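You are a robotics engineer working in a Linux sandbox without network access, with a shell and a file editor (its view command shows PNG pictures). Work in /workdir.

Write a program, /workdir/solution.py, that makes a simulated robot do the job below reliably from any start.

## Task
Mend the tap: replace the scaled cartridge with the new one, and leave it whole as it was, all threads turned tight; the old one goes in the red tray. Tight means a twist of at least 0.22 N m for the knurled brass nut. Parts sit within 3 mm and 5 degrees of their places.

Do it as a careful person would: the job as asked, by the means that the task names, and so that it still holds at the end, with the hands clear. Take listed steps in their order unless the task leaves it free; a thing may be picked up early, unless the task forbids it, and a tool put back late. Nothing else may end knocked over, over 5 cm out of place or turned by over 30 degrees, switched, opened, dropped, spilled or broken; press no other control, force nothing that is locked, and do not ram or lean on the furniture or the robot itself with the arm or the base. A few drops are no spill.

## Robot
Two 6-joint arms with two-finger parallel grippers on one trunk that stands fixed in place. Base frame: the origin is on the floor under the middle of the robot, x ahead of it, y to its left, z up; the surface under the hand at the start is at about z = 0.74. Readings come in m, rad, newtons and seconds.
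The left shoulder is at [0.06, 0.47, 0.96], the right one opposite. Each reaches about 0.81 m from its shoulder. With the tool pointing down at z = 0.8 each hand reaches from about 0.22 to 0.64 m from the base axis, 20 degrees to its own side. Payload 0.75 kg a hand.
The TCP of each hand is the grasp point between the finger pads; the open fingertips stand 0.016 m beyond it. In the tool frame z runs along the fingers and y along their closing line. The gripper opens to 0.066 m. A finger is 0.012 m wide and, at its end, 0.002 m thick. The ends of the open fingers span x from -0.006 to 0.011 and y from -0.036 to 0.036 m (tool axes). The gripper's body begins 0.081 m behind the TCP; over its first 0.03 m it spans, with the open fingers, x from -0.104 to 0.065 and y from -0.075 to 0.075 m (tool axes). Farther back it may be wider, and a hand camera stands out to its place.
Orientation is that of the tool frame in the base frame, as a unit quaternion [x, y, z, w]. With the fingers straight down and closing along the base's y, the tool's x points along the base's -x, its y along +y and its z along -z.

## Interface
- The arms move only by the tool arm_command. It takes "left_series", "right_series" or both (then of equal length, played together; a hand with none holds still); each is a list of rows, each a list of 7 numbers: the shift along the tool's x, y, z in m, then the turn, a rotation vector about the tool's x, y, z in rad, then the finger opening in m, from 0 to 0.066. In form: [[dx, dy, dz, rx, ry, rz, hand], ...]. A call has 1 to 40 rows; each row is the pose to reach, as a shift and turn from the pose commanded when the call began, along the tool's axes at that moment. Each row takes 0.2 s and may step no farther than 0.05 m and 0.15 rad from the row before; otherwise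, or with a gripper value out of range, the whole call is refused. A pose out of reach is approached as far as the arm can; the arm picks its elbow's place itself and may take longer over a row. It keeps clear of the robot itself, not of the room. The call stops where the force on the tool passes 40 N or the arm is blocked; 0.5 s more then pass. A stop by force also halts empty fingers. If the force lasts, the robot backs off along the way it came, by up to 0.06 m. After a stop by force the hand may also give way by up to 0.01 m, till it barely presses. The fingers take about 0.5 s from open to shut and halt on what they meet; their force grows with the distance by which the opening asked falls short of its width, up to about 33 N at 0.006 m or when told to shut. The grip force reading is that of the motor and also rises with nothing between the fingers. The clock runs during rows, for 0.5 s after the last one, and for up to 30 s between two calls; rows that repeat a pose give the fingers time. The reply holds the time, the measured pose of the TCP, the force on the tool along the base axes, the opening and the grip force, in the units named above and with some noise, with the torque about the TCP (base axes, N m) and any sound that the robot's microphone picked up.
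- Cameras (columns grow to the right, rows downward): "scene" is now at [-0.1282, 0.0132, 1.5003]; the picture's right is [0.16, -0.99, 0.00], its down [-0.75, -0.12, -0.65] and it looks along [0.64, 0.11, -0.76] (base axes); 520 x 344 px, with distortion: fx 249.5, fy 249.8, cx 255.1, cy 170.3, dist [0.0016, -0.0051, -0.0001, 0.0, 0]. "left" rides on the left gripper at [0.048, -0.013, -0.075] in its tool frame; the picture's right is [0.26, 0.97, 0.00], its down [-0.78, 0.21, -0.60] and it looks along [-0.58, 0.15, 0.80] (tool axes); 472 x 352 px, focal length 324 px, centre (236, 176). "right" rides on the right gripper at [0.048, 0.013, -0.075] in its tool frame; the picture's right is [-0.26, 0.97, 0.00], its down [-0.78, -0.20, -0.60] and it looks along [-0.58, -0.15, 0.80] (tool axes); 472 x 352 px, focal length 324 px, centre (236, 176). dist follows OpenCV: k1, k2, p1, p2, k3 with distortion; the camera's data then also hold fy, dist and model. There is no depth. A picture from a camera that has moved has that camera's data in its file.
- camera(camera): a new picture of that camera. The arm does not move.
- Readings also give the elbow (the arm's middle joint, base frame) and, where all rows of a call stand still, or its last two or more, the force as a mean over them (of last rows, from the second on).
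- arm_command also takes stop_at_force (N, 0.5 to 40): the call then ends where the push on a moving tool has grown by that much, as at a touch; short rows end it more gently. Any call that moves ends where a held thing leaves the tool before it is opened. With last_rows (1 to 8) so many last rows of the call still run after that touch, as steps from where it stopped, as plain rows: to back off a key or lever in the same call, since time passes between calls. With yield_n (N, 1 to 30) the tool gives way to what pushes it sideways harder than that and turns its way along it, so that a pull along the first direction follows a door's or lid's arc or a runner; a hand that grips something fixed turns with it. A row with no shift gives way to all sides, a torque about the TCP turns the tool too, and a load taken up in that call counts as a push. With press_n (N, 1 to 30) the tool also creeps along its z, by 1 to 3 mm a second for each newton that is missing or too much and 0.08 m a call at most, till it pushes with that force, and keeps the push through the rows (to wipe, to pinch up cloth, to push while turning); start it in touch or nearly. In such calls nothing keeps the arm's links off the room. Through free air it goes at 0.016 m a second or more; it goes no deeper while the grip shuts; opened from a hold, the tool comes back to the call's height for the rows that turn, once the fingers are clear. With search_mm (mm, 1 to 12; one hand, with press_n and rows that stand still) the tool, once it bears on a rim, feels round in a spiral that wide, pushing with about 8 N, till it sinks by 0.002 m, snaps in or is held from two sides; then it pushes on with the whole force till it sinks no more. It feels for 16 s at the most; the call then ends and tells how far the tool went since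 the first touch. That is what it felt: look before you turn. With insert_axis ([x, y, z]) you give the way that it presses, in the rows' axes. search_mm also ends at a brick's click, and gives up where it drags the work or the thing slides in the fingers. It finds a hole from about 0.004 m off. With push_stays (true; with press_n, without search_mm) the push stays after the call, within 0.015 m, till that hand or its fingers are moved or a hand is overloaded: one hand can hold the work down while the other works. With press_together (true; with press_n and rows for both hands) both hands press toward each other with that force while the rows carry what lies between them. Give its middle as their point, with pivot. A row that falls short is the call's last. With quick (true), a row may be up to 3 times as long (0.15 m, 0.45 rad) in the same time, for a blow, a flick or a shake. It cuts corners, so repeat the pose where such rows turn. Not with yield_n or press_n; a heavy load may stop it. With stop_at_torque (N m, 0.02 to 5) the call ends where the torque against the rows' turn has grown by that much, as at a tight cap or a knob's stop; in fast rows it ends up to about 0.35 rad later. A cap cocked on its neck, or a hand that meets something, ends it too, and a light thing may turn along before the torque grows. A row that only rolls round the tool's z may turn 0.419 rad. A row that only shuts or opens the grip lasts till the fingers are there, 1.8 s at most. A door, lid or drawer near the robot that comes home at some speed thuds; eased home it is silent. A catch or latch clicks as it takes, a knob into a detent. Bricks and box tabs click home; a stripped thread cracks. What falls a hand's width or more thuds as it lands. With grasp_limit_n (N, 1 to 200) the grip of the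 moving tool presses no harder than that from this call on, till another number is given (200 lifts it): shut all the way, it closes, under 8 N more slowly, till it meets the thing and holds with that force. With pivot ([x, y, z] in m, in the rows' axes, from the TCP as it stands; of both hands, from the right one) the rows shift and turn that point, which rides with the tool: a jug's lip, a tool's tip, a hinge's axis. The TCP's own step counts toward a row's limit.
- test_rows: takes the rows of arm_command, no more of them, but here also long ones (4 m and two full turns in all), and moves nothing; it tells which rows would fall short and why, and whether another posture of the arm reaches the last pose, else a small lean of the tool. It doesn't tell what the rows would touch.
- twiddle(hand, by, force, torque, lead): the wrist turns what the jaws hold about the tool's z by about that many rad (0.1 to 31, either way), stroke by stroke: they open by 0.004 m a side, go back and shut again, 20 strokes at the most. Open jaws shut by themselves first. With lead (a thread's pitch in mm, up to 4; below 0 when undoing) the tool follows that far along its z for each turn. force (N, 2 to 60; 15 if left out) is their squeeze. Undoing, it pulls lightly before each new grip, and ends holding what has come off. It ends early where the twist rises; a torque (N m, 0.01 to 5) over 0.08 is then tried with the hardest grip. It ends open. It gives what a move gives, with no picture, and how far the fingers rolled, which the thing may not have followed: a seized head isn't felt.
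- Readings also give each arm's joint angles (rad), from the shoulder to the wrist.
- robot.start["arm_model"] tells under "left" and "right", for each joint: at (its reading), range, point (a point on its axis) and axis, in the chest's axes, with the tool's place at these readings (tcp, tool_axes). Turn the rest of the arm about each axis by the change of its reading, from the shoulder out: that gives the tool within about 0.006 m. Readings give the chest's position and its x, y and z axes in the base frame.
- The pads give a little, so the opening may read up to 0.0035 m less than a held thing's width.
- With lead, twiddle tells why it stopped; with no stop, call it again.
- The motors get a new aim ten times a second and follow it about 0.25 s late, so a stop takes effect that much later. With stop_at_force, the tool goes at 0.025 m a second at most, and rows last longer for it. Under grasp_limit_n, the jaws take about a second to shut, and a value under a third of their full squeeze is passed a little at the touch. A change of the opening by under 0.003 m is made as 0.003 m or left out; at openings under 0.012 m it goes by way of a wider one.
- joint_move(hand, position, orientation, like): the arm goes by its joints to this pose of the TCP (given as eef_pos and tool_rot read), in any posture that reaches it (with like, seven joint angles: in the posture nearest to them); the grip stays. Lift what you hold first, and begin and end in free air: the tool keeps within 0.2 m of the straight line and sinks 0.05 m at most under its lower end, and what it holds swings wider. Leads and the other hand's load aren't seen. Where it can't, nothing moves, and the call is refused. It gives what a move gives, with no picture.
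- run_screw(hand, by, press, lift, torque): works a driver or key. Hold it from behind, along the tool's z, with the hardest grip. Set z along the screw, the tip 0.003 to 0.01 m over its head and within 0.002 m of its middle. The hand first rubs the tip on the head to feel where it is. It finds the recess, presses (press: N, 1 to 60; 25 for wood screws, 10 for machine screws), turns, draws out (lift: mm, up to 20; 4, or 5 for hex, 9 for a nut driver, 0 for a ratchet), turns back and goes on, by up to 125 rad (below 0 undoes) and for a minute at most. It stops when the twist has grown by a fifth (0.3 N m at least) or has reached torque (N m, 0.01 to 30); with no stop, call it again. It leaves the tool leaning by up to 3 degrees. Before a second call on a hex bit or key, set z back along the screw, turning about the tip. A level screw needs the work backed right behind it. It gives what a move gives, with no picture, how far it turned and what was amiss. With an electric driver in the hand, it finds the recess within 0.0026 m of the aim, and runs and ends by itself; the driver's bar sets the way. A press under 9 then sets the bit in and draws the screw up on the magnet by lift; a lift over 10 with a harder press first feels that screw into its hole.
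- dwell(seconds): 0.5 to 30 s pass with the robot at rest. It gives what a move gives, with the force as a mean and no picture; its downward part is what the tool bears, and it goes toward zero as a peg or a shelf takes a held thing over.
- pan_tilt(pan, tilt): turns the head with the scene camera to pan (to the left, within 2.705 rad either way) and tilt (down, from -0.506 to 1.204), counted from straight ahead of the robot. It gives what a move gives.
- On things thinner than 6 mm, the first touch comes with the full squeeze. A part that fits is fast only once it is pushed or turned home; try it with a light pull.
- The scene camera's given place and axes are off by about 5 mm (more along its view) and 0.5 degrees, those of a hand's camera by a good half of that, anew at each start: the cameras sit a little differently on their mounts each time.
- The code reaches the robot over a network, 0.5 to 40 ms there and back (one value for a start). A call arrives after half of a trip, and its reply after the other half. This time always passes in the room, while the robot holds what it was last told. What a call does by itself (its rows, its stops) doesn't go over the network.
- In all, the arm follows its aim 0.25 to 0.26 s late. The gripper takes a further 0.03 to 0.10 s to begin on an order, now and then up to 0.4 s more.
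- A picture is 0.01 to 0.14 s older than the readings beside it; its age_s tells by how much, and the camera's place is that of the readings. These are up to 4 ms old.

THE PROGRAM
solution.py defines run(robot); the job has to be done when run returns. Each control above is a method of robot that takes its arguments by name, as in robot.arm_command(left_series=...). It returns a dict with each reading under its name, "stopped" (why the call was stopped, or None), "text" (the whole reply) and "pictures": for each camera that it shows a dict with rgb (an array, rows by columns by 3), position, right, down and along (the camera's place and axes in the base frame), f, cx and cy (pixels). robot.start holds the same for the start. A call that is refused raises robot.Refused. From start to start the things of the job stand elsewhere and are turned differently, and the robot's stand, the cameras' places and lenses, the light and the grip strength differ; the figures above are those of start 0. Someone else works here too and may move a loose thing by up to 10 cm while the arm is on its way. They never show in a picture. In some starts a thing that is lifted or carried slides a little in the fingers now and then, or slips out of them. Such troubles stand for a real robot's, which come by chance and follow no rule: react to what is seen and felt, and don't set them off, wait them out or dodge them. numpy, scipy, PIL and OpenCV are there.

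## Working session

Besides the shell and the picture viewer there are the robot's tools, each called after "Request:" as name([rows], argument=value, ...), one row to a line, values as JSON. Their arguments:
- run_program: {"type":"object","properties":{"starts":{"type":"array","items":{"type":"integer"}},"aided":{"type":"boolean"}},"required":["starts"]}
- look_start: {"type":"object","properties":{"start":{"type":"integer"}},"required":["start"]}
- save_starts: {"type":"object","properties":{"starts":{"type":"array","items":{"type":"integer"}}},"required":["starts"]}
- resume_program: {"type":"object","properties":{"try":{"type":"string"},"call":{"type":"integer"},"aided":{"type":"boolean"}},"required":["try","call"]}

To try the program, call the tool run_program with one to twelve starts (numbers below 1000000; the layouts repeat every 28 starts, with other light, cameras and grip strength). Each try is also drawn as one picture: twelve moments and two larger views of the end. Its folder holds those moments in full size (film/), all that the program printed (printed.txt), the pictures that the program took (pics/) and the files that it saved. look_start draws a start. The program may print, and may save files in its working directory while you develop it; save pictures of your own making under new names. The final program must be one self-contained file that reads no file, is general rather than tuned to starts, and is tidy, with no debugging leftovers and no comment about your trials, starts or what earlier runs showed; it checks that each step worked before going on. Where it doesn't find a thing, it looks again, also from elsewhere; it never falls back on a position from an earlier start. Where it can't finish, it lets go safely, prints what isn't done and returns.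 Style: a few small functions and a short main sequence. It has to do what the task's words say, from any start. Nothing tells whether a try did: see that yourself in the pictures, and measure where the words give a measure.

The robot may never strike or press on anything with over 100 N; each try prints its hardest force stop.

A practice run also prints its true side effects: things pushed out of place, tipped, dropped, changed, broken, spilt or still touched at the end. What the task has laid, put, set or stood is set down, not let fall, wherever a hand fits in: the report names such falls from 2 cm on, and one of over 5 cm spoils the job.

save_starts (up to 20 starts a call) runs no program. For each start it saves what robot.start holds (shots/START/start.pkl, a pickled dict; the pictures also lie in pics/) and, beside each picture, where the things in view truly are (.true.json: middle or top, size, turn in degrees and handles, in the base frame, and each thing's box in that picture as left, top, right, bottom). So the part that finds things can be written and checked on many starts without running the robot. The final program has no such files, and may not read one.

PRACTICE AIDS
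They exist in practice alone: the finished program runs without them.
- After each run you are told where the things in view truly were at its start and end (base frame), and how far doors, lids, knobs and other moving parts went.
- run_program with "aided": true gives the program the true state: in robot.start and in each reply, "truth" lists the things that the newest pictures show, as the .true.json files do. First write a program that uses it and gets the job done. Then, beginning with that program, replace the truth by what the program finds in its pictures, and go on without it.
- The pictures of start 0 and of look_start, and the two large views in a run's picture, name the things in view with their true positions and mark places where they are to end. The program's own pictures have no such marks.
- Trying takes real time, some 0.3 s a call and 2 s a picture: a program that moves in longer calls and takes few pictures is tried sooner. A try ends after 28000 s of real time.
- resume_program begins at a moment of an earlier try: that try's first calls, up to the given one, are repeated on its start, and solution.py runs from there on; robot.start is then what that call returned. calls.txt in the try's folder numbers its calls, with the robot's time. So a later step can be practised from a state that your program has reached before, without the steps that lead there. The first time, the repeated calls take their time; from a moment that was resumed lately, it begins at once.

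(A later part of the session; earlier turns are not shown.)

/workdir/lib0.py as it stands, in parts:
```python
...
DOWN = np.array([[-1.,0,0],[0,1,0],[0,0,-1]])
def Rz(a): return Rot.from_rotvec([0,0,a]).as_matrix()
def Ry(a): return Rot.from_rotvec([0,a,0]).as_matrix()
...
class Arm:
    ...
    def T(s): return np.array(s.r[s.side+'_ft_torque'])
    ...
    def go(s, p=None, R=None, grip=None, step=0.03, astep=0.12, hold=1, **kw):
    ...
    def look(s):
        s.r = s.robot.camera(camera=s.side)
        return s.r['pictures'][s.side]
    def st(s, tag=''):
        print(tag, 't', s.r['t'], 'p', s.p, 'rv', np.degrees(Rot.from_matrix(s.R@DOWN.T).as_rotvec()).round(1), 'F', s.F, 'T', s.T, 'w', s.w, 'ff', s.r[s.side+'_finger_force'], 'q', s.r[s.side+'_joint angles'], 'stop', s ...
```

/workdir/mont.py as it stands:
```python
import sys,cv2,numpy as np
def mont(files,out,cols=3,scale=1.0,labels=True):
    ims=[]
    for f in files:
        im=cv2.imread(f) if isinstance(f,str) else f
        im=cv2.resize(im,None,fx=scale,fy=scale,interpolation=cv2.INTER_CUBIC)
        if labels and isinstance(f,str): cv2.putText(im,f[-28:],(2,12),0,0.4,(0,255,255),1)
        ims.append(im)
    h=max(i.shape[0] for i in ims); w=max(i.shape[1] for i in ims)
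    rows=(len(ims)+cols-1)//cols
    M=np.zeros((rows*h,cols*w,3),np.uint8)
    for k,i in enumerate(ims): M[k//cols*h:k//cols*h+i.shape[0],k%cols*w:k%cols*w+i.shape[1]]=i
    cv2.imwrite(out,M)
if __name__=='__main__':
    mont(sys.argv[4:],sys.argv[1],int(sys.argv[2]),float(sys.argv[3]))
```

```bash
cd /workdir; cat runs/004_start0/calls.txt; ls -R runs/004_start0; python3 - <<'E'
import pickle,os,numpy as np
for s in sorted(int(x) for x in os.listdir('shots')):
    d=pickle.load(open(f'shots/{s}/start.pkl','rb'))
    m=d['arm_model']
    o=f'{s} '
    for side in ('left','right'):
        P=np.array(m[side]['point']);t=np.array(m[side]['tcp'])
        o+=f"{P[1]} {np.linalg.norm(P[3]-P[1]):.4f} {np.linalg.norm(P[5]-P[3]):.4f} {np.linalg.norm(t-P[5]):.4f} {d[side+'_eef_pos']} |"
    print(o,d['chest position'],d['pictures']['scene']['position'],d['pictures']['scene']['f'],d['pictures']['left']['f'],d['pictures']['scene']['rgb'].shape,d['pictures']['left']['rgb'].shape)
E
```

```text
1 1.7 s arm_command
2 3.3 s arm_command
3 3.3 s camera
runs/004_start0:
calls.txt
film
film.png
pics
printed.txt
solution.py

runs/004_start0/film:
00_0s.png
01_0s.png
02_0s.png
03_0s.png
04_0s.png
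05_0s.png
06_3s.png
07_3s.png
08_3s.png
09_3s.png
10_3s.png
11_3s.png

runs/004_start0/pics:
000_left.json
000_left.png
000_right.json
000_right.png
000_scene.json
000_scene.png
003_right.json
003_right.png
0 [0.06 0.47 0.  ] 0.3058 0.3000 0.1998 [0.2844, 0.2115, 1.1204] |[ 0.06 -0.47  0.  ] 0.3058 0.3001 0.1997 [0.2784, -0.0831, 1.0739] | [0.0, -0.0001, 0.9602] [-0.1282  0.0132  1.5003] 249.5 323.5 (344, 520, 3) (352, 472, 3)
1 [0.06 0.47 0.  ] 0.3059 0.2999 0.1997 [0.3156, 0.1618, 1.0506] |[ 0.06 -0.47  0.  ] 0.3058 0.3000 0.1997 [0.3266, -0.1373, 1.0025] | [-0.0001, -0.0001, 0.9599] [-0.1296 -0.0094  1.4975] 215.1 323.5 (344, 520, 3) (352, 472, 3)
2 [0.06 0.47 0.  ] 0.3058 0.3001 0.1998 [0.3509, 0.0476, 1.0272] |[ 0.06 -0.47  0.  ] 0.3058 0.2999 0.1997 [0.3609, -0.3004, 1.0419] | [-0.0002, -0.0001, 0.96] [-0.1183 -0.0036  1.5164] 213.0 323.5 (344, 520, 3) (352, 472, 3)
3 [0.06 0.47 0.  ] 0.3059 0.3000 0.1998 [0.3441, 0.084, 1.0324] |[ 0.06 -0.47  0.  ] 0.3059 0.3000 0.1998 [0.313, -0.1667, 1.0982] | [-0.0002, -0.0001, 0.9602] [-0.1378  0.0157  1.4891] 227.1 323.5 (344, 520, 3) (352, 472, 3)
4 [0.06 0.47 0.  ] 0.3058 0.3000 0.1997 [0.3761, 0.285, 1.0672] |[ 0.06 -0.47  0.  ] 0.3058 0.3000 0.1998 [0.3452, -0.0787, 1.04] | [0.0, -0.0001, 0.9599] [-0.1274  0.0192  1.5033] 276.2 323.5 (344, 520, 3) (352, 472, 3)
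5 [0.06 0.47 0.  ] 0.3058 0.3000 0.1997 [0.4185, 0.4122, 1.0562] |[ 0.06 -0.47  0.  ] 0.3059 0.2999 0.1997 [0.2884, -0.0343, 1.0464] | [0.0001, 0.0, 0.9601] [-0.141   0.0064  1.4845] 244.9 323.5 (344, 520, 3) (352, 472, 3)
6 [0.06 0.47 0.  ] 0.3058 0.3000 0.1997 [0.3346, 0.1161, 1.0026] |[ 0.06 -0.47  0.  ] 0.3058 0.3000 0.1997 [0.2671, -0.1133, 1.0662] | [0.0001, -0.0003, 0.9601] [-0.1287  0.0223  1.5025] 230.7 323.5 (344, 520, 3) (352, 472, 3)
7 [0.06 0.47 0.  ] 0.3058 0.3000 0.1997 [0.3276, 0.1355, 1.0573] |[ 0.06 -0.47  0.  ] 0.3058 0.3001 0.1997 [0.3485, -0.2322, 1.0227] | [-0.0001, 0.0001, 0.96] [-0.1296  0.0049  1.497 ] 240.6 323.5 (344, 520, 3) (352, 472, 3)
8 [0.06 0.47 0.  ] 0.3059 0.3001 0.1997 [0.2839, 0.2126, 1.1313] |[ 0.06 -0.47  0.  ] 0.3058 0.3000 0.1997 [0.2863, -0.0457, 1.0726] | [-0.0001, 0.0, 0.96] [-0.1407 -0.0048  1.4846] 224.3 323.5 (344, 520, 3) (352, 472, 3)
9 [0.06 0.47 0.  ] 0.3058 0.3000 0.1997 [0.3528, 0.2249, 1.0663] |[ 0.06 -0.47  0.  ] 0.3058 0.3000 0.1997 [0.3297, -0.1297, 1.0358] | [-0.0, -0.0001, 0.9601] [-0.1266  0.0214  1.5054] 249.8 323.5 (344, 520, 3) (352, 472, 3)
10 [0.06 0.47 0.  ] 0.3059 0.3000 0.1997 [0.2842, 0.0602, 1.0581] |[ 0.06 -0.47  0.  ] 0.3059 0.3000 0.1997 [0.3663, -0.2021, 1.031] | [-0.0, -0.0001, 0.96] [-0.1257 -0.0263  1.5096] 229.3 323.5 (344, 520, 3) (352, 472, 3)
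11 [0.06 0.47 0.  ] 0.3059 0.3000 0.1997 [0.3484, 0.0636, 1.0016] |[ 0.06 -0.47  0.  ] 0.3059 0.3000 0.1998 [0.437, -0.3169, 1.0291] | [-0.0002, -0.0001, 0.9599] [-0.1386  0.0158  1.4884] 214.3 323.5 (344, 520, 3) (352, 472, 3)
12 [0.06 0.47 0.  ] 0.3059 0.2999 0.1997 [0.2894, -0.023, 1.0006] |[ 0.06 -0.47  0.  ] 0.3059 0.3000 0.1997 [0.3824, -0.4196, 1.0906] | [0.0, -0.0002, 0.9598] [-0.1466 -0.0311  1.4861] 255.0 323.5 (344, 520, 3) (352, 472, 3)
13 [0.06 0.47 0.  ] 0.3059 0.3000 0.1997 [0.3379, 0.1054, 1.0016] |[ 0.06 -0.47  0.  ] 0.3058 0.3000 0.1997 [0.3136, -0.1653, 1.0973] | [-0.0, 0.0001, 0.9599] [-0.1308  0.0248  1.5007] 206.1 323.5 (344, 520, 3) (352, 472, 3)
14 [0.06 0.47 0.  ] 0.3058 0.3000 0.1997 [0.3404, 0.0961, 1.0018] |[ 0.06 -0.47  0.  ] 0.3058 0.3000 0.1997 [0.3531, -0.2244, 1.0655] | [-0.0001, -0.0, 0.9601] [-0.1245 -0.0061  1.5047] 241.3 323.5 (344, 520, 3) (352, 472, 3)
15 [0.06 0.47 0.  ] 0.3059 0.3000 0.1998 [0.3024, 0.1854, 1.1087] |[ 0.06 -0.47  0.  ] 0.3058 0.3001 0.1998 [0.2831, -0.0626, 1.057] | [0.0, -0.0, 0.9599] [-0.1312  0.0187  1.4977] 209.7 323.5 (344, 520, 3) (352, 472, 3)
16 [0.06 0.47 0.  ] 0.3059 0.3001 0.1998 [0.3137, 0.1647, 1.0793] |[ 0.06 -0.47  0.  ] 0.3059 0.3000 0.1997 [0.3365, -0.1094, 1.0462] | [-0.0, 0.0, 0.9599] [-0.1349 -0.011   1.4912] 240.1 323.5 (344, 520, 3) (352, 472, 3)
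17 [0.06 0.47 0.  ] 0.3059 0.3000 0.1998 [0.3335, 0.1192, 1.002] |[ 0.06 -0.47  0.  ] 0.3058 0.3001 0.1998 [0.3066, -0.1779, 1.1004] | [0.0001, 0.0001, 0.96] [-0.1388  0.0043  1.4864] 222.3 323.5 (344, 520, 3) (352, 472, 3)
18 [0.06 0.47 0.  ] 0.3058 0.3000 0.1997 [0.3128, 0.2788, 1.1089] |[ 0.06 -0.47  0.  ] 0.3058 0.3000 0.1997 [0.3529, -0.0255, 1.0001] | [0.0003, -0.0001, 0.9602] [-0.1305  0.0247  1.501 ] 235.5 323.5 (344, 520, 3) (352, 472, 3)
19 [0.06 0.47 0.  ] 0.3058 0.3000 0.1997 [0.2927, 0.2, 1.132] |[ 0.06 -0.47  0.  ] 0.3058 0.3000 0.1997 [0.2836, -0.0606, 1.0638] | [-0.0001, 0.0, 0.9599] [-0.145   0.0295  1.4867] 228.7 323.5 (344, 520, 3) (352, 472, 3)
20 [0.06 0.47 0.  ] 0.3059 0.3001 0.1997 [0.3121, 0.1678, 1.0874] |[ 0.06 -0.47  0.  ] 0.3059 0.3001 0.1998 [0.3357, -0.1103, 1.0452] | [0.0003, -0.0001, 0.9598] [-0.1214  0.0051  1.5101] 250.7 323.5 (344, 520, 3) (352, 472, 3)
21 [0.06 0.47 0.  ] 0.3058 0.3000 0.1997 [0.2723, 0.1007, 1.058] |[ 0.06 -0.47  0.  ] 0.3059 0.3000 0.1997 [0.3289, -0.1308, 1.0231] | [0.0001, -0.0002, 0.96] [-0.1329  0.0178  1.4952] 243.0 323.5 (344, 520, 3) (352, 472, 3)
22 [0.06 0.47 0.  ] 0.3059 0.3000 0.1997 [0.3453, 0.0792, 1.0013] |[ 0.06 -0.47  0.  ] 0.3058 0.3000 0.1997 [0.3986, -0.3032, 1.0657] | [-0.0, -0.0002, 0.9601] [-0.1448  0.0187  1.4832] 213.0 323.5 (344, 520, 3) (352, 472, 3)
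23 [0.06 0.47 0.  ] 0.3059 0.3000 0.1997 [0.322, 0.1479, 1.0321] |[ 0.06 -0.47  0.  ] 0.3058 0.3000 0.1997 [0.3247, -0.1413, 1.0026] | [0.0, -0.0, 0.9599] [-0.134   0.0072  1.4918] 268.0 323.5 (344, 520, 3) (352, 472, 3)
24 [0.06 0.47 0.  ] 0.3058 0.3000 0.1997 [0.3391, 0.1013, 1.0017] |[ 0.06 -0.47  0.  ] 0.3059 0.3000 0.1998 [0.3131, -0.166, 1.0807] | [-0.0, -0.0, 0.9599] [-0.1416  0.0118  1.4837] 214.6 323.5 (344, 520, 3) (352, 472, 3)
25 [0.06 0.47 0.  ] 0.3059 0.3000 0.1997 [0.3988, 0.3243, 1.0459] |[ 0.06 -0.47  0.  ] 0.3058 0.3001 0.1998 [0.2899, -0.0146, 1.0552] | [-0.0, -0.0001, 0.96] [-0.1311  0.0288  1.5022] 276.4 323.5 (344, 520, 3) (352, 472, 3)
26 [0.06 0.47 0.  ] 0.3058 0.3000 0.1997 [0.3523, 0.2267, 1.0749] |[ 0.06 -0.47  0.  ] 0.3058 0.3000 0.1997 [0.2814, -0.0697, 1.0694] | [0.0001, -0.0002, 0.9601] [-0.1386 -0.005   1.4866] 214.7 323.5 (344, 520, 3) (352, 472, 3)
27 [0.06 0.47 0.  ] 0.3059 0.3000 0.1997 [0.3465, 0.0741, 1.0015] |[ 0.06 -0.47  0.  ] 0.3059 0.3000 0.1998 [0.3043, -0.1811, 1.1057] | [-0.0001, 0.0, 0.9599] [-1.273e-01  8.000e-04  1.500e+00] 277.8 323.5 (344, 520, 3) (352, 472, 3)
28 [0.06 0.47 0.  ] 0.3059 0.3001 0.1997 [0.3612, 0.271, 1.0255] |[ 0.06 -0.47  0.  ] 0.3058 0.3000 0.1997 [0.3436, -0.0843, 1.0012] | [-0.0001, 0.0, 0.9601] [-0.1493  0.0322  1.4842] 217.8 323.5 (344, 520, 3) (352, 472, 3)
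29 [0.06 0.47 0.  ] 0.3059 0.3001 0.1997 [0.3246, 0.1422, 1.0567] |[ 0.06 -0.47  0.  ] 0.3058 0.3000 0.1997 [0.3654, -0.2042, 1.0465] | [-0.0001, 0.0001, 0.9599] [-0.1328 -0.0214  1.4968] 232.9 323.5 (344, 520, 3) (352, 472, 3)
30 [0.06 0.47 0.  ] 0.3059 0.3000 0.1997 [0.3456, 0.0766, 1.0007] |[ 0.06 -0.47  0.  ] 0.3059 0.3000 0.1998 [0.3483, -0.2313, 1.0841] | [-0.0001, -0.0, 0.9599] [-0.1368 -0.0214  1.4881] 211.3 323.5 (344, 520, 3) (352, 472, 3)
31 [0.06 0.47 0.  ] 0.3058 0.3000 0.1998 [0.2839, 0.0606, 1.0483] |[ 0.06 -0.47  0.  ] 0.3058 0.3000 0.1997 [0.3085, -0.1746, 1.0673] | [0.0001, -0.0001, 0.96] [-0.1356  0.008   1.4901] 224.4 323.5 (344, 520, 3) (352, 472, 3)
56 [0.06 0.47 0.  ] 0.3058 0.3000 0.1997 [0.308, 0.1754, 1.089] |[ 0.06 -0.47  0.  ] 0.3059 0.3000 0.1997 [0.2767, -0.0873, 1.0653] | [-0.0, -0.0, 0.9601] [-0.1457  0.0412  1.4924] 242.5 323.5 (344, 520, 3) (352, 472, 3)
57 [0.06 0.47 0.  ] 0.3059 0.2999 0.1997 [0.3364, 0.1117, 1.0284] |[ 0.06 -0.47  0.  ] 0.3058 0.3000 0.1997 [0.3265, -0.1371, 1.0022] | [-0.0, 0.0, 0.9602] [-0.1272 -0.018   1.5032] 265.9 323.5 (344, 520, 3) (352, 472, 3)
```

```bash
cd /workdir; python3 - <<'E'
s=open('lib0.py').read()
s=s.replace("""        s.r = s.robot.camera(camera=s.side)
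        return s.r['pictures'][s.side]""","""        r = s.robot.camera(camera=s.side)
        return r['pictures'][s.side]""")
open('lib0.py','w').write(s)
E
cat lib0.py > solution.py; cat >> solution.py <<'E'
def run(robot):
    a = Arm(robot, 'right'); l = Arm(robot,'left')
    a.go([0.3,-0.3,1.05], DOWN)
    r=robot.camera(camera='left'); print(r['text'], r.keys())
    l.go([0.35,0.15,1.05], DOWN)
    for y in (0.16, 0.07, -0.02):
        for z, x in ((0.98,0.52),(0.9,0.49)):
            l.go([x,y,z], Rz(-0.3)@Ry(-0.6)@DOWN); l.st(); l.look()
        l.go([0.46,y,1.0], Rz(-0.3)@Ry(-0.6)@DOWN)
    l.go([0.38,0.08,0.98], Rz(-0.8)@DOWN); l.look()
    l.go([0.41,0.03,0.93], Rz(-0.8)@DOWN); l.look(); l.st()
    l.go([0.41,0.12,0.93], Rz(-1.57)@DOWN); l.look()
    l.go([0.41,0.11,0.86], Rz(-1.57)@DOWN); l.look()
    l.go([0.41,0.10,0.83], Rz(-1.57)@Ry(-0.6)@DOWN); l.look(); l.st()
    l.go([0.3,0.12,0.9], Rz(-1.57)@DOWN); l.st()
    l.go([0.29,0.04,0.86], Rz(-1.57)@DOWN); l.look(); l.st()
    l.go([0.29,0.04,0.80], Rz(-1.57)@Ry(-0.5)@DOWN); l.look(); l.st()
    l.go([0.29,0.0,0.86], Rz(-1.57)@DOWN); l.look(); l.st()
    l.go([0.29,0.3,1.0], DOWN)
    r=robot.pan_tilt(pan=0.0,tilt=0.95); print(r['text'], r['pictures'].keys())
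    r=robot.camera(camera='scene'); print(r['text'])
E
```

```text
(no output)
```

Request:
run_program(starts=[0])

```text
start 0: the program ran to its end; ended at 37 s after 38 calls; force stops 3, the hardest at 50 N; side effects: none; picture: runs/005_start0/film.png
truly, at the start (base frame, m): new cartridge middle [0.29, -0.004, 0.774], turned 75.0 degrees; chrome shroud middle [0.412, 0.03, 0.831], turned -90.0 degrees; tap lever middle [0.378, 0.03, 0.866], turned -90.0 degrees; red tray top [0.349, 0.229, 0.744], turned -123.0 degrees; red tray middle [0.349, 0.229, 0.752], turned -123.0 degrees; leaflet middle [0.634, 0.014, 0.873], turned -97.0 degrees
truly, at the end (base frame, m): new cartridge middle [0.29, -0.004, 0.774], turned 75.0 degrees; chrome shroud middle [0.412, 0.03, 0.831], turned -90.0 degrees; tap lever middle [0.378, 0.03, 0.866], turned -90.0 degrees; red tray top [0.349, 0.229, 0.744], turned -123.0 degrees; red tray middle [0.349, 0.229, 0.752], turned -123.0 degrees; valve head middle [0.417, 0.47, 0.767], turned -90.0 degrees; valve head middle [0.337, 0.51, 0.767], turned -90.0 degrees; valve head middle [0.417, 0.55, 0.767], turned -90.0 degrees; thermometer middle [0.507, 0.48, 0.76], turned -90.0 degrees; drilled block middle [0.507, 0.515, 0.751], turned -90.0 degrees; air vent middle [0.507, 0.55, 0.783], turned -90.0 degrees
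truly, parts that move: element tester range dial turns from 0 (shut) to 150 (open) degrees: 0 at the start, 0 to 0 on the way, 0 at the end
6.6 p [ 0.4883 -0.0171  0.8739] rv [ -3.5 -32.5 -17.3] F [ 13.  -17.4  -0.2] T [0.21 0.2  0.13] w 0.0661 ff 0.0 q [0.956, 0.88, 0.0, 0.902, -0.436, 0.953, 0.827] stop None
 t 21.7 p [0.4106 0.033  0.9482] rv [ -0.9  -1.4 -45.8] F [-14.1  18.4  -5. ] T [-0.22 -0.2  -0.04] w 0.0661 ff 0.2 q [0.894, 0.791, 0.0, 0.717, 0.003, 1.606, 0.094] stop None
 t 26.7 p [0.4057 0.1005 0.8183] rv [-27.3 -25.5 -87.3] F [ 6.5 -4.3 -1.4] T [ 0.07  0.22 -0.21] w 0.0661 ff 0.1 q [0.637, 0.559, 0.0, 1.733, 0.829, 0.667, -1.559] stop None
 t 28.4 p [0.3015 0.1249 0.8909] rv [  0.6   0.9 -89.3] F [ 0.   0.4 -6.5] T [-0.24 -0.09  0.03] w 0.0661 ff 0.0 q [0.963, 0.339, 0.0, 1.691, -0.009, 1.129, -0.592] stop None
 t 30.2 p [0.2937 0.0484 0.882 ] rv [  0.6  -0.5 -86.8] F [ 0.9 -4.3  5.7] T [-0.1  -0.43  0.16] w 0.0652 ff 0.0 q [1.07, 0.522, 0.0, 1.419, -0.012, 1.196, -0.442] stop stopped in row 5 (left hand): the force on the tool passed its limit at 40 N (the readings are from after the stop); the commanded pose is now the measured one
 t 31.4 p [0.2959 0.049  0.8811] rv [ -5.9  -7.8 -85.8] F [-5.5 10.5 -0.4] T [-0.25 -0.08  0.01] w 0.0661 ff 0.1 q [1.037, 0.442, 0.0, 1.567, 0.066, 0.99, -0.497] stop stopped in row 4 (left hand): the force on the tool passed its limit at 48 N (the readings are from after the stop); the commanded pose is now the measured one
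 t 32.4 p [0.2987 0.0465 0.8804] rv [ -2.4  -2.8 -82.8] F [ 2.1 -5.8  8.3] T [ 0.26 -0.19  0.17] w 0.0655 ff 0.2 q [1.049, 0.508, 0.0, 1.45, 0.023, 1.131, -0.407] stop stopped in row 3 (left hand): the force on the tool passed its limit at 50 N (the readings are from after the stop); the commanded pose is now the measured one
t: 36.8
left_eef_pos: [0.2958, 0.299, 0.9943]
left_tool_rot: [0.01, 1.0, -0.009, -0.002]
left_contact_force: [8.6, -6.9, 1.2]
left_ft_torque: [-0.17, -0.14, 0.03]
left_grip_width: 0.0661
left_finger_force: 0.0
left_joint angles: [0.614, -0.201, 0.0, 2.014, 0.019, 1.321, 0.59]
left_elbow: [0.0589, 0.471, 1.266]
right_eef_pos: [0.3015, -0.2984, 1.0476]
right_tool_rot: [-0.001, 1.0, -0.001, -0.004]
right_contact_force: [2.5, 2.2, 4.6]
right_ft_torque: [-0.11, 0.25, -0.01]
right_grip_width: 0.0661
right_finger_force: 0.1
right_joint angles: [0.616, -0.202, 0.0, 1.834, 0.003, 1.515, 0.614]
right_elbow: [0.058, -0.4713, 1.266]
chest position: [0.0, -0.0001, 0.9602]
chest axes: [[1.0, 0.0, 0.0], [0.0, 1.0, 0.0], [0.0, 0.0, 1.0]]
head pan, tilt: [0.0, 0.949]
stops so far: 3, the hardest at 50 N dict_keys([])
taken
```

```bash
cd /workdir; ls runs/005_start0/pics | grep png; head -40 runs/005_start0/printed.txt | cut -c1-260; python3 mont.py v/a.png 3 1.2 $(ls runs/005_start0/pics/0*_left.png | tail -n +3 | head -6);  python3 mont.py v/b.png 3 1.2 $(ls runs/005_start0/pics/0*_left.png | tail -n +9 | head -6)
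```

```text
000_left.png
000_right.png
000_scene.png
002_left.png
006_left.png
008_left.png
011_left.png
014_left.png
017_left.png
019_left.png
023_left.png
025_left.png
028_left.png
030_left.png
032_left.png
036_left.png
038_left.png
040_left.png
044_scene.png
taken dict_keys(['stopped', 'text', 'taken', 'pictures'])
 t 6.0 p [0.5221 0.155  0.9846] rv [ -5.7 -34.7 -16.2] F [ 1.  -2.6  4. ] T [0.2  0.21 0.12] w 0.0661 ff 0.0 q [0.67, 0.353, 0.0, 1.464, -0.295, 0.766, 0.532] stop None
 t 7.5 p [0.4922 0.162  0.9005] rv [ -5.3 -34.3 -16.7] F [ 1.4 -0.5  5. ] T [0.2  0.22 0.15] w 0.0661 ff 0.1 q [0.702, 0.377, 0.0, 1.724, -0.459, 0.522, 0.74] stop None
 t 10.5 p [0.5188 0.0705 1.0027] rv [ -6.3 -35.9 -16.3] F [-10.1  11.8  -4.4] T [-0.15 -0.23 -0.09] w 0.0661 ff 0.1 q [0.808, 0.527, 0.0, 1.127, -0.349, 0.941, 0.639] stop None
 t 12.1 p [0.4924 0.0673 0.9057] rv [ -5.3 -34.6 -16.8] F [ 2.  -1.2  4.7] T [0.18 0.2  0.12] w 0.0661 ff 0.1 q [0.85, 0.569, 0.0, 1.381, -0.469, 0.714, 0.829] stop None
 t 15.0 p [ 0.5178 -0.0183  1.0081] rv [ -6.7 -35.8 -16. ] F [-7.8  9.9 -2. ] T [-0.12 -0.22 -0.03] w 0.0661 ff 0.1 q [0.915, 0.974, 0.0, 0.291, -0.34, 1.342, 0.611] stop None
 t 16.6 p [ 0.4883 -0.0171  0.8739] rv [ -3.5 -32.5 -17.3] F [ 13.  -17.4  -0.2] T [0.21 0.2  0.13] w 0.0661 ff 0.0 q [0.956, 0.88, 0.0, 0.902, -0.436, 0.953, 0.827] stop None
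 t 21.7 p [0.4106 0.033  0.9482] rv [ -0.9  -1.4 -45.8] F [-14.1  18.4  -5. ] T [-0.22 -0.2  -0.04] w 0.0661 ff 0.2 q [0.894, 0.791, 0.0, 0.717, 0.003, 1.606, 0.094] stop None
 t 26.7 p [0.4057 0.1005 0.8183] rv [-27.3 -25.5 -87.3] F [ 6.5 -4.3 -1.4] T [ 0.07  0.22 -0.21] w 0.0661 ff 0.1 q [0.637, 0.559, 0.0, 1.733, 0.829, 0.667, -1.559] stop None
 t 28.4 p [0.3015 0.1249 0.8909] rv [  0.6   0.9 -89.3] F [ 0.   0.4 -6.5] T [-0.24 -0.09  0.03] w 0.0661 ff 0.0 q [0.963, 0.339, 0.0, 1.691, -0.009, 1.129, -0.592] stop None
 t 30.2 p [0.2937 0.0484 0.882 ] rv [  0.6  -0.5 -86.8] F [ 0.9 -4.3  5.7] T [-0.1  -0.43  0.16] w 0.0652 ff 0.0 q [1.07, 0.522, 0.0, 1.419, -0.012, 1.196, -0.442] stop stopped in row 5 (left hand): the force on the tool passed its limit at 40 N (the readings 
 t 31.4 p [0.2959 0.049  0.8811] rv [ -5.9  -7.8 -85.8] F [-5.5 10.5 -0.4] T [-0.25 -0.08  0.01] w 0.0661 ff 0.1 q [1.037, 0.442, 0.0, 1.567, 0.066, 0.99, -0.497] stop stopped in row 4 (left hand): the force on the tool passed its limit at 48 N (the readings a
 t 32.4 p [0.2987 0.0465 0.8804] rv [ -2.4  -2.8 -82.8] F [ 2.1 -5.8  8.3] T [ 0.26 -0.19  0.17] w 0.0655 ff 0.2 q [1.049, 0.508, 0.0, 1.45, 0.023, 1.131, -0.407] stop stopped in row 3 (left hand): the force on the tool passed its limit at 50 N (the readings a
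t: 36.8
left_eef_pos: [0.2958, 0.299, 0.9943]
left_tool_rot: [0.01, 1.0, -0.009, -0.002]
left_contact_force: [8.6, -6.9, 1.2]
left_ft_torque: [-0.17, -0.14, 0.03]
left_grip_width: 0.0661
left_finger_force: 0.0
left_joint angles: [0.614, -0.201, 0.0, 2.014, 0.019, 1.321, 0.59]
left_elbow: [0.0589, 0.471, 1.266]
right_eef_pos: [0.3015, -0.2984, 1.0476]
right_tool_rot: [-0.001, 1.0, -0.001, -0.004]
right_contact_force: [2.5, 2.2, 4.6]
right_ft_torque: [-0.11, 0.25, -0.01]
right_grip_width: 0.0661
right_finger_force: 0.1
right_joint angles: [0.616, -0.202, 0.0, 1.834, 0.003, 1.515, 0.614]
right_elbow: [0.058, -0.4713, 1.266]
chest position: [0.0, -0.0001, 0.9602]
chest axes: [[1.0, 0.0, 0.0], [0.0, 1.0, 0.0], [0.0, 0.0, 1.0]]
head pan, tilt: [0.0, 0.949]
stops so far: 3, the hardest at 50 N dict_keys([])
taken
```

View /workdir/v/a.png

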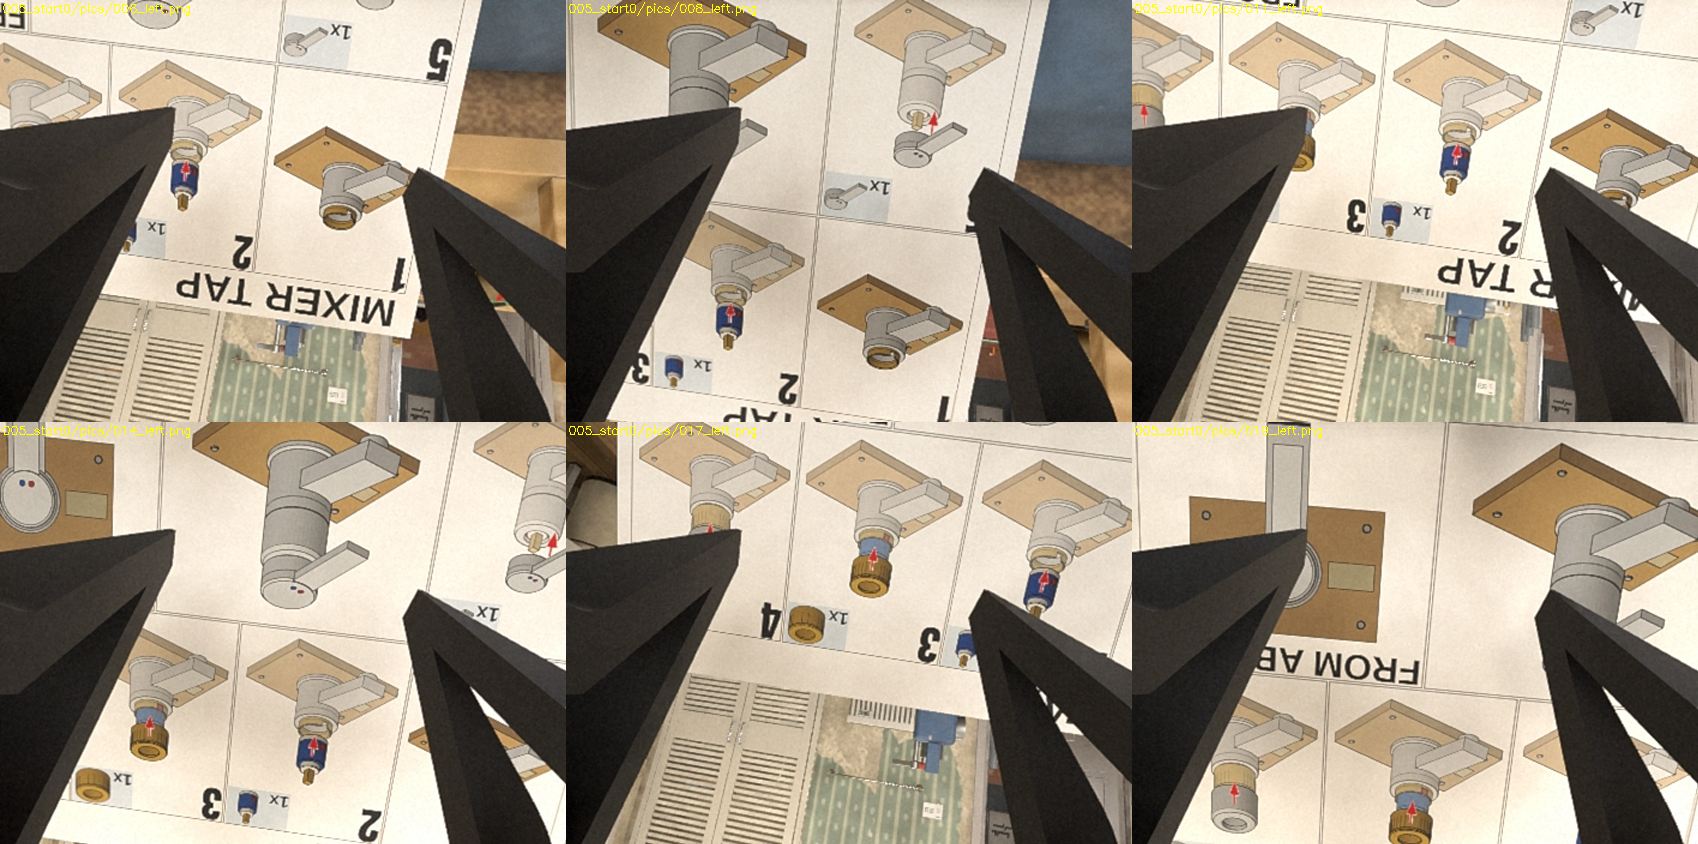

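View /workdir/v/b.png

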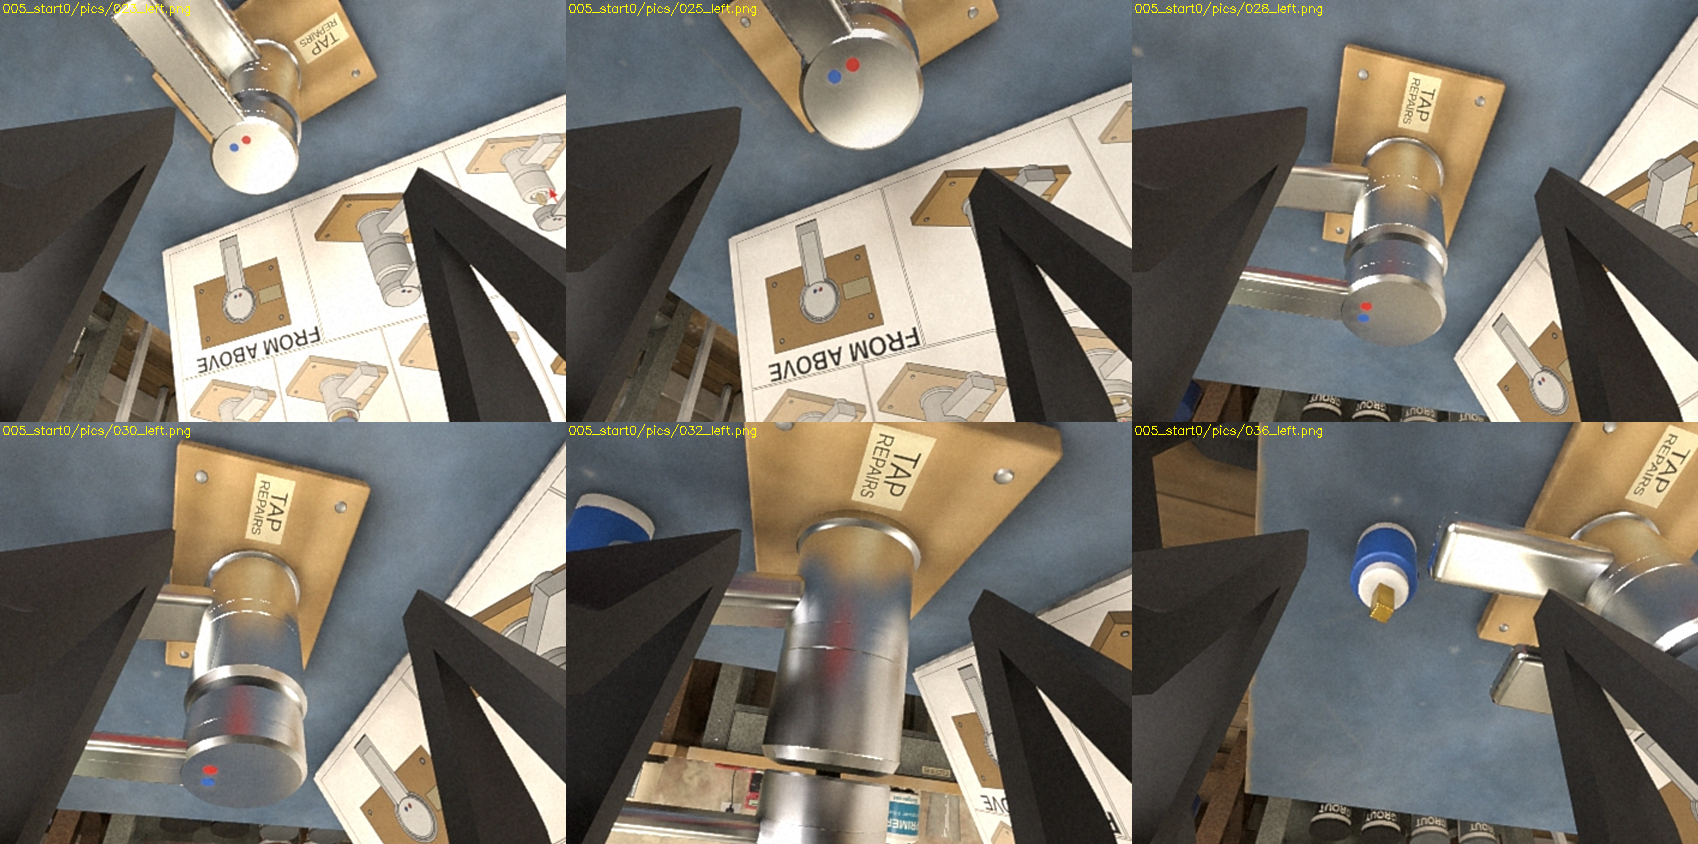

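View /workdir/runs/005_start0/film.png

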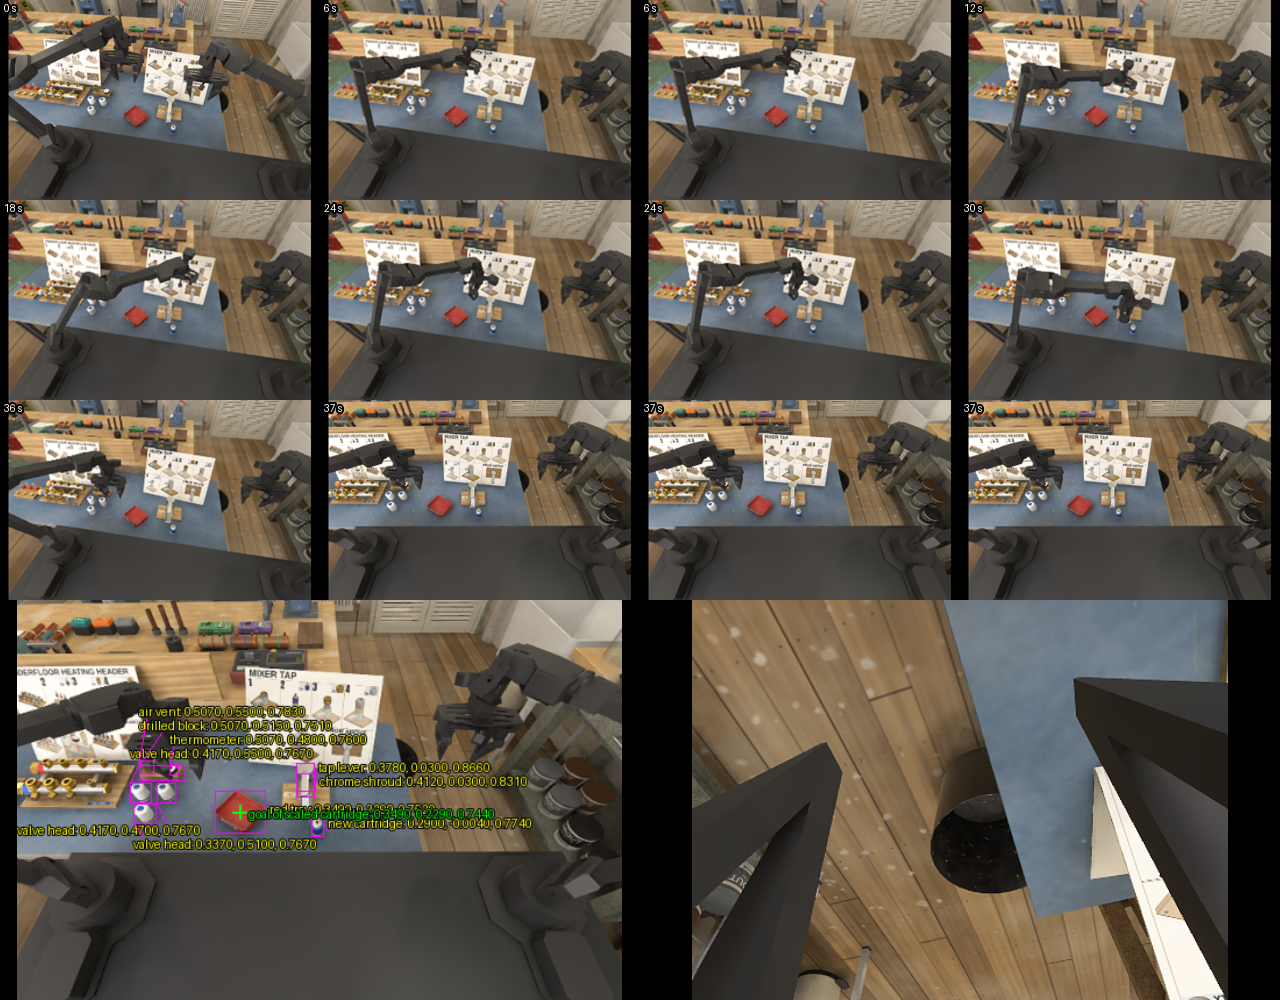

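```bash
cd /workdir; python3 - <<'E'
import cv2,numpy as np
from mont import mont
P='runs/005_start0/pics/'
def c(f,x,y,w,h,s=5):
    im=cv2.imread(P+f)[y:y+h,x:x+w]
    return cv2.resize(cv2.rotate(im,cv2.ROTATE_180),None,fx=s,fy=s,interpolation=cv2.INTER_CUBIC)
mont([c('006_left.png',240,100,110,110),c('011_left.png',220,65,110,110),c('017_left.png',205,50,110,110),c('019_left.png',40,240,110,110),c('008_left.png',240,40,110,110),c('038_left.png',100,50,110,110)],'v/a.png',3)
E
```

```text
(no output)
```

View /workdir/v/a.png

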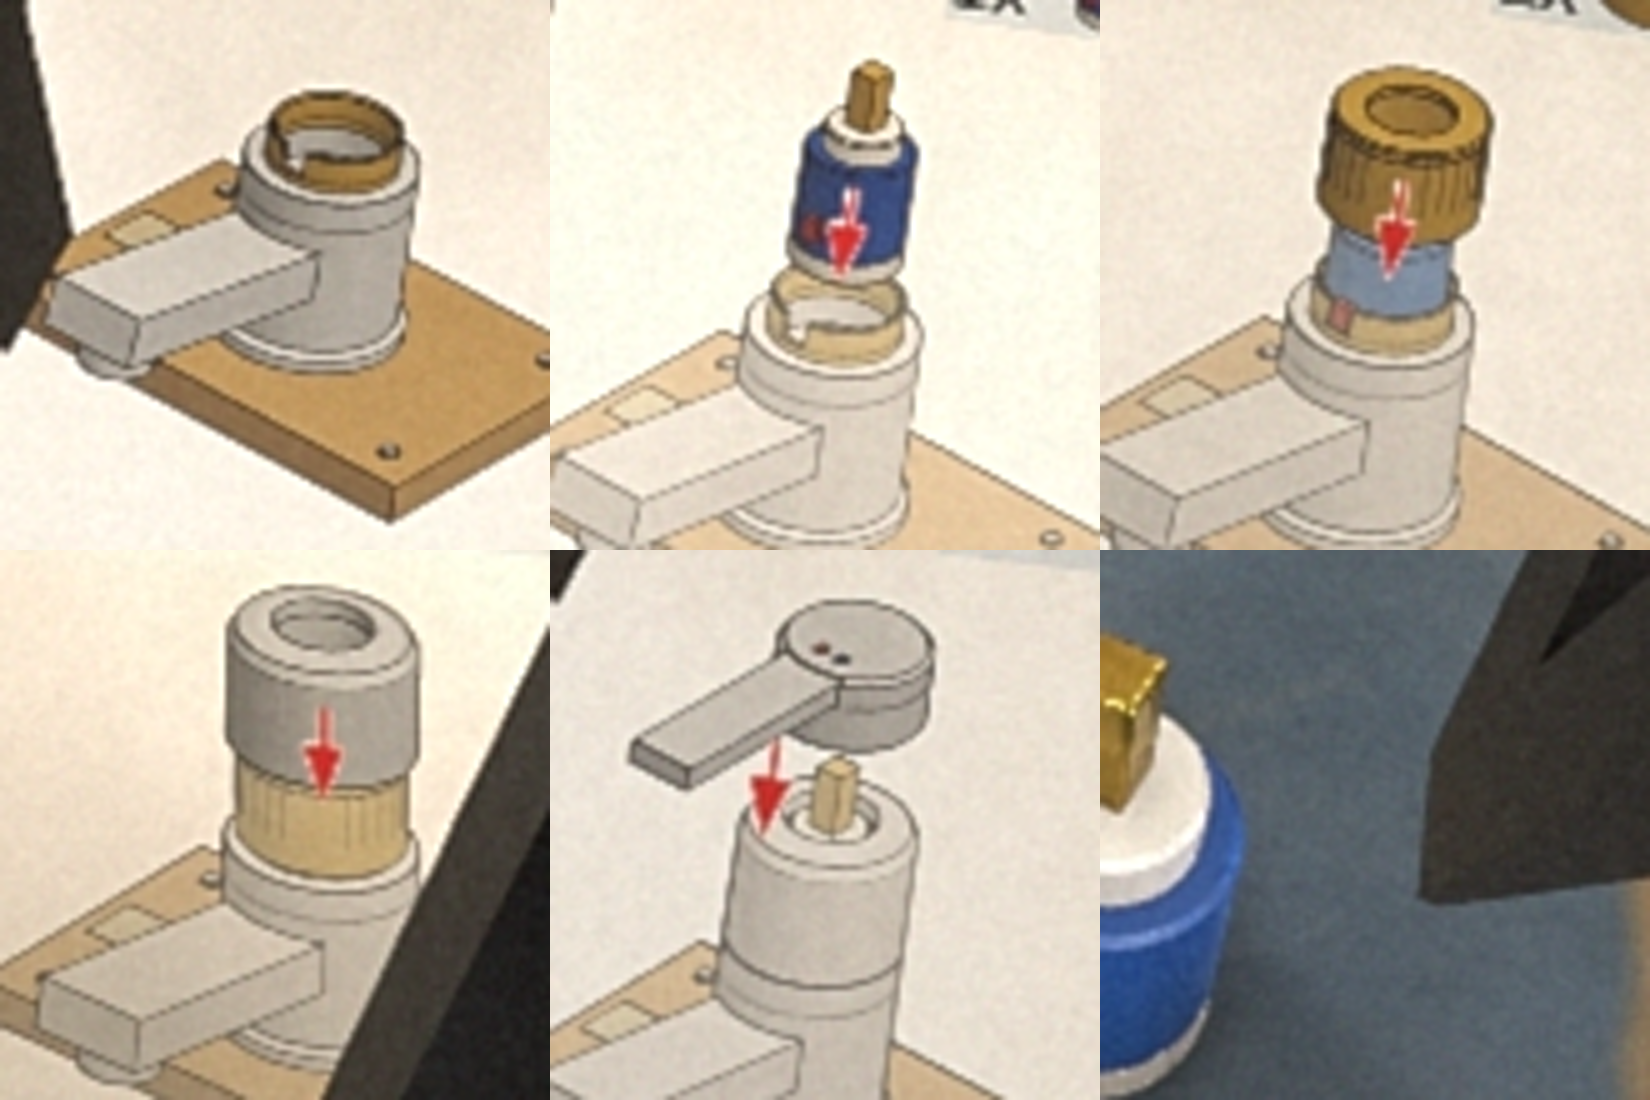

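```bash
cd /workdir; cat > devlog.py <<'E'
import pickle as _pk
class Logged:
    """dev only: records every call and reply"""
    def __init__(s, robot):
        s._r = robot; s.start = robot.start; s.Refused = robot.Refused
        s.log = [('start', {}, robot.start)]
    def __getattr__(s, name):
        f = getattr(s._r, name)
        def call(**kw):
            r = f(**kw); s.log.append((name, kw, r)); return r
        return call
    def note(s, *a): s.log.append(('note', {}, a))
    def save(s): _pk.dump(s.log, open('log.pkl', 'wb'))
E
cat lib0.py devlog.py > solution.py; cat >> solution.py <<'E'
def run(robot):
    robot = Logged(robot)
    try: main(robot)
    finally: robot.save()
def main(robot):
    a = Arm(robot, 'right'); l = Arm(robot,'left')
    a.go([0.3,-0.3,1.05], DOWN)
    l.go([0.35,0.15,1.0], Rz(-0.9)@DOWN)
    l.go([0.40,0.05,0.93], Rz(-0.9)@DOWN); l.st()
    p0=l.p
    def step(d, n=1, hold=2):
        d=np.array(d,float)
        rows=[[*(d*k/n),0.066] for k in range(1,n+1)]
        pp=l.p; RR=l.R
        l.rows(rows+[rows[-1]]*hold)
        print('cmd',d[:3]*1000,np.degrees(d[3:]).round(1),'got',(RR.T@(l.p-pp)*1000).round(1),np.degrees(Rot.from_matrix(RR.T@l.R).as_rotvec()).round(2),'F',(RR.T@l.F).round(1),'T',(RR.T@l.T).round(2),l.r['left_joint angles'])
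    for ax in range(3):
        for sg,n in ((-1,6),(1,10),(-1,4)):
            for i in range(n):
                d=np.zeros(6); d[ax]=sg*0.004; step(d)
    for ax in (3,4,5):
        for sg,n in ((-1,3),(1,5),(-1,2)):
            for i in range(n):
                d=np.zeros(6); d[ax]=sg*0.015; step(d)
    l.r=robot.dwell(seconds=3); l.st()
    l.r=robot.dwell(seconds=10); l.st()
E
```

```text
(no output)
```

Request:
run_program(starts=[0])

```text
start 0: the program ran to its end; ended at 120 s after 95 calls; force stops 0; side effects: none; picture: runs/006_start0/film.png
truly, at the start (base frame, m): new cartridge middle [0.29, -0.004, 0.774], turned 75.0 degrees; chrome shroud middle [0.412, 0.03, 0.831], turned -90.0 degrees; tap lever middle [0.378, 0.03, 0.866], turned -90.0 degrees; red tray top [0.349, 0.229, 0.744], turned -123.0 degrees; red tray middle [0.349, 0.229, 0.752], turned -123.0 degrees; leaflet middle [0.634, 0.014, 0.873], turned -97.0 degrees
truly, at the end (base frame, m): new cartridge middle [0.29, -0.004, 0.774], turned 75.0 degrees; chrome shroud middle [0.412, 0.03, 0.831], turned -90.0 degrees; tap lever middle [0.378, 0.03, 0.866], turned -90.0 degrees; red tray top [0.349, 0.229, 0.744], turned -123.0 degrees; leaflet middle [0.634, 0.014, 0.873], turned -97.0 degrees; red tray middle [0.349, 0.229, 0.752], turned -123.0 degrees; valve head middle [0.417, 0.47, 0.767], turned -90.0 degrees
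] [-0.01  1.02  0.  ] F [19.7 -0.7  3.3] T [ 0.01 -0.29 -0.01] [0.888, 0.737, 0.0, 0.871, 0.0, 1.545, -0.017]
cmd [0. 0. 0.] [0.  0.9 0. ] got [-0.1 -0.1 -0.3] [ 0.1   0.72 -0.15] F [20.5 -0.4  4.1] T [ 0.04 -0.29 -0.01] [0.888, 0.754, 0.0, 0.841, 0.0, 1.574, -0.017]
cmd [0. 0. 0.] [ 0.  -0.9  0. ] got [-1.4  0.3  5. ] [-0.05 -0.36  0.05] F [-9.8 -0.4 -3.3] T [ 0.1   0.31 -0.01] [0.888, 0.752, 0.0, 0.859, 0.0, 1.552, -0.017]
cmd [0. 0. 0.] [ 0.  -0.9  0. ] got [ 0.1 -0.   7. ] [0. 0. 0.] F [-15.2   0.6  -2.5] T [-0.06  0.3  -0.  ] [0.888, 0.752, 0.0, 0.883, 0.0, 1.525, -0.017]
cmd [0. 0. 0.] [ 0.   0.  -0.9] got [ 0.2 -0.1  1. ] [ 0.01 -0.   -0.77] F [-17.2  -0.3  -2.6] T [-0.07  0.26  0.02] [0.888, 0.752, 0.0, 0.887, 0.0, 1.524, -0.003]
cmd [0. 0. 0.] [ 0.   0.  -0.9] got [ 0.2 -0.1  0.7] [ 0.06  0.1  -0.87] F [-16.8  -0.1  -2.9] T [-0.05  0.31  0.04] [0.888, 0.752, 0.0, 0.888, 0.0, 1.522, 0.01]
cmd [0. 0. 0.] [ 0.   0.  -0.9] got [ 0.1 -0.1  0. ] [-0.14 -0.06 -0.77] F [-2.4  0.1  2. ] T [-0.06 -0.07  0.02] [0.888, 0.752, 0.0, 0.888, 0.0, 1.522, 0.024]
cmd [0. 0. 0.] [0.  0.  0.9] got [0. 0. 0.] [0.15 0.06 0.36] F [-1.6  0.1  2.4] T [-0.09 -0.08 -0.01] [0.888, 0.752, 0.0, 0.888, 0.0, 1.522, 0.019]
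cmd [0. 0. 0.] [0.  0.  0.9] got [0. 0. 0.] [-0.06 -0.1   0.77] F [-14.4  -0.1  -2.4] T [-0.07  0.19 -0.02] [0.888, 0.752, 0.0, 0.888, 0.0, 1.522, 0.003]
cmd [0. 0. 0.] [0.  0.  0.9] got [0. 0. 0.] [0.04 0.1  0.87] F [-2.4 -0.4  2.2] T [-0.08 -0.07 -0.  ] [0.888, 0.752, 0.0, 0.888, 0.0, 1.522, -0.01]
cmd [0. 0. 0.] [0.  0.  0.9] got [0. 0. 0.] [-0.01  0.    0.87] F [-15.4  -0.   -1.9] T [-0.05  0.15 -0.04] [0.888, 0.752, 0.0, 0.888, 0.0, 1.522, -0.026]
cmd [0. 0. 0.] [0.  0.  0.9] got [0. 0. 0.] [-0.01  0.    0.92] F [-15.8   0.2  -2.6] T [-0.05  0.2  -0.01] [0.888, 0.752, 0.0, 0.888, 0.0, 1.522, -0.042]
cmd [0. 0. 0.] [ 0.   0.  -0.9] got [0. 0. 0.] [ 0.    0.   -0.36] F [-16.5   0.5  -3.3] T [-0.08  0.21  0.04] [0.888, 0.752, 0.0, 0.888, 0.0, 1.522, -0.037]
cmd [0. 0. 0.] [ 0.   0.  -0.9] got [0. 0. 0.] [ 0.01 -0.   -0.77] F [-16.2  -0.3  -2.2] T [-0.06  0.19  0.03] [0.888, 0.752, 0.0, 0.888, 0.0, 1.522, -0.023]
 t 109.4 p [0.4026 0.0479 0.9175] rv [  0.5   1.2 -52.1] F [ 10.4 -11.9   2.4] T [ 0.22  0.07 -0.07] w 0.0661 ff 0.1 q [0.888, 0.752, 0.0, 0.888, 0.0, 1.522, -0.023] stop None
 t 119.9 p [0.4026 0.0479 0.9175] rv [  0.5   1.2 -52.1] F [  9.8 -11.7   1.1] T [ 0.17  0.1  -0.07] w 0.0661 ff 0.1 q [0.888, 0.752, 0.0, 0.888, 0.002, 1.522, -0.023] stop None
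```

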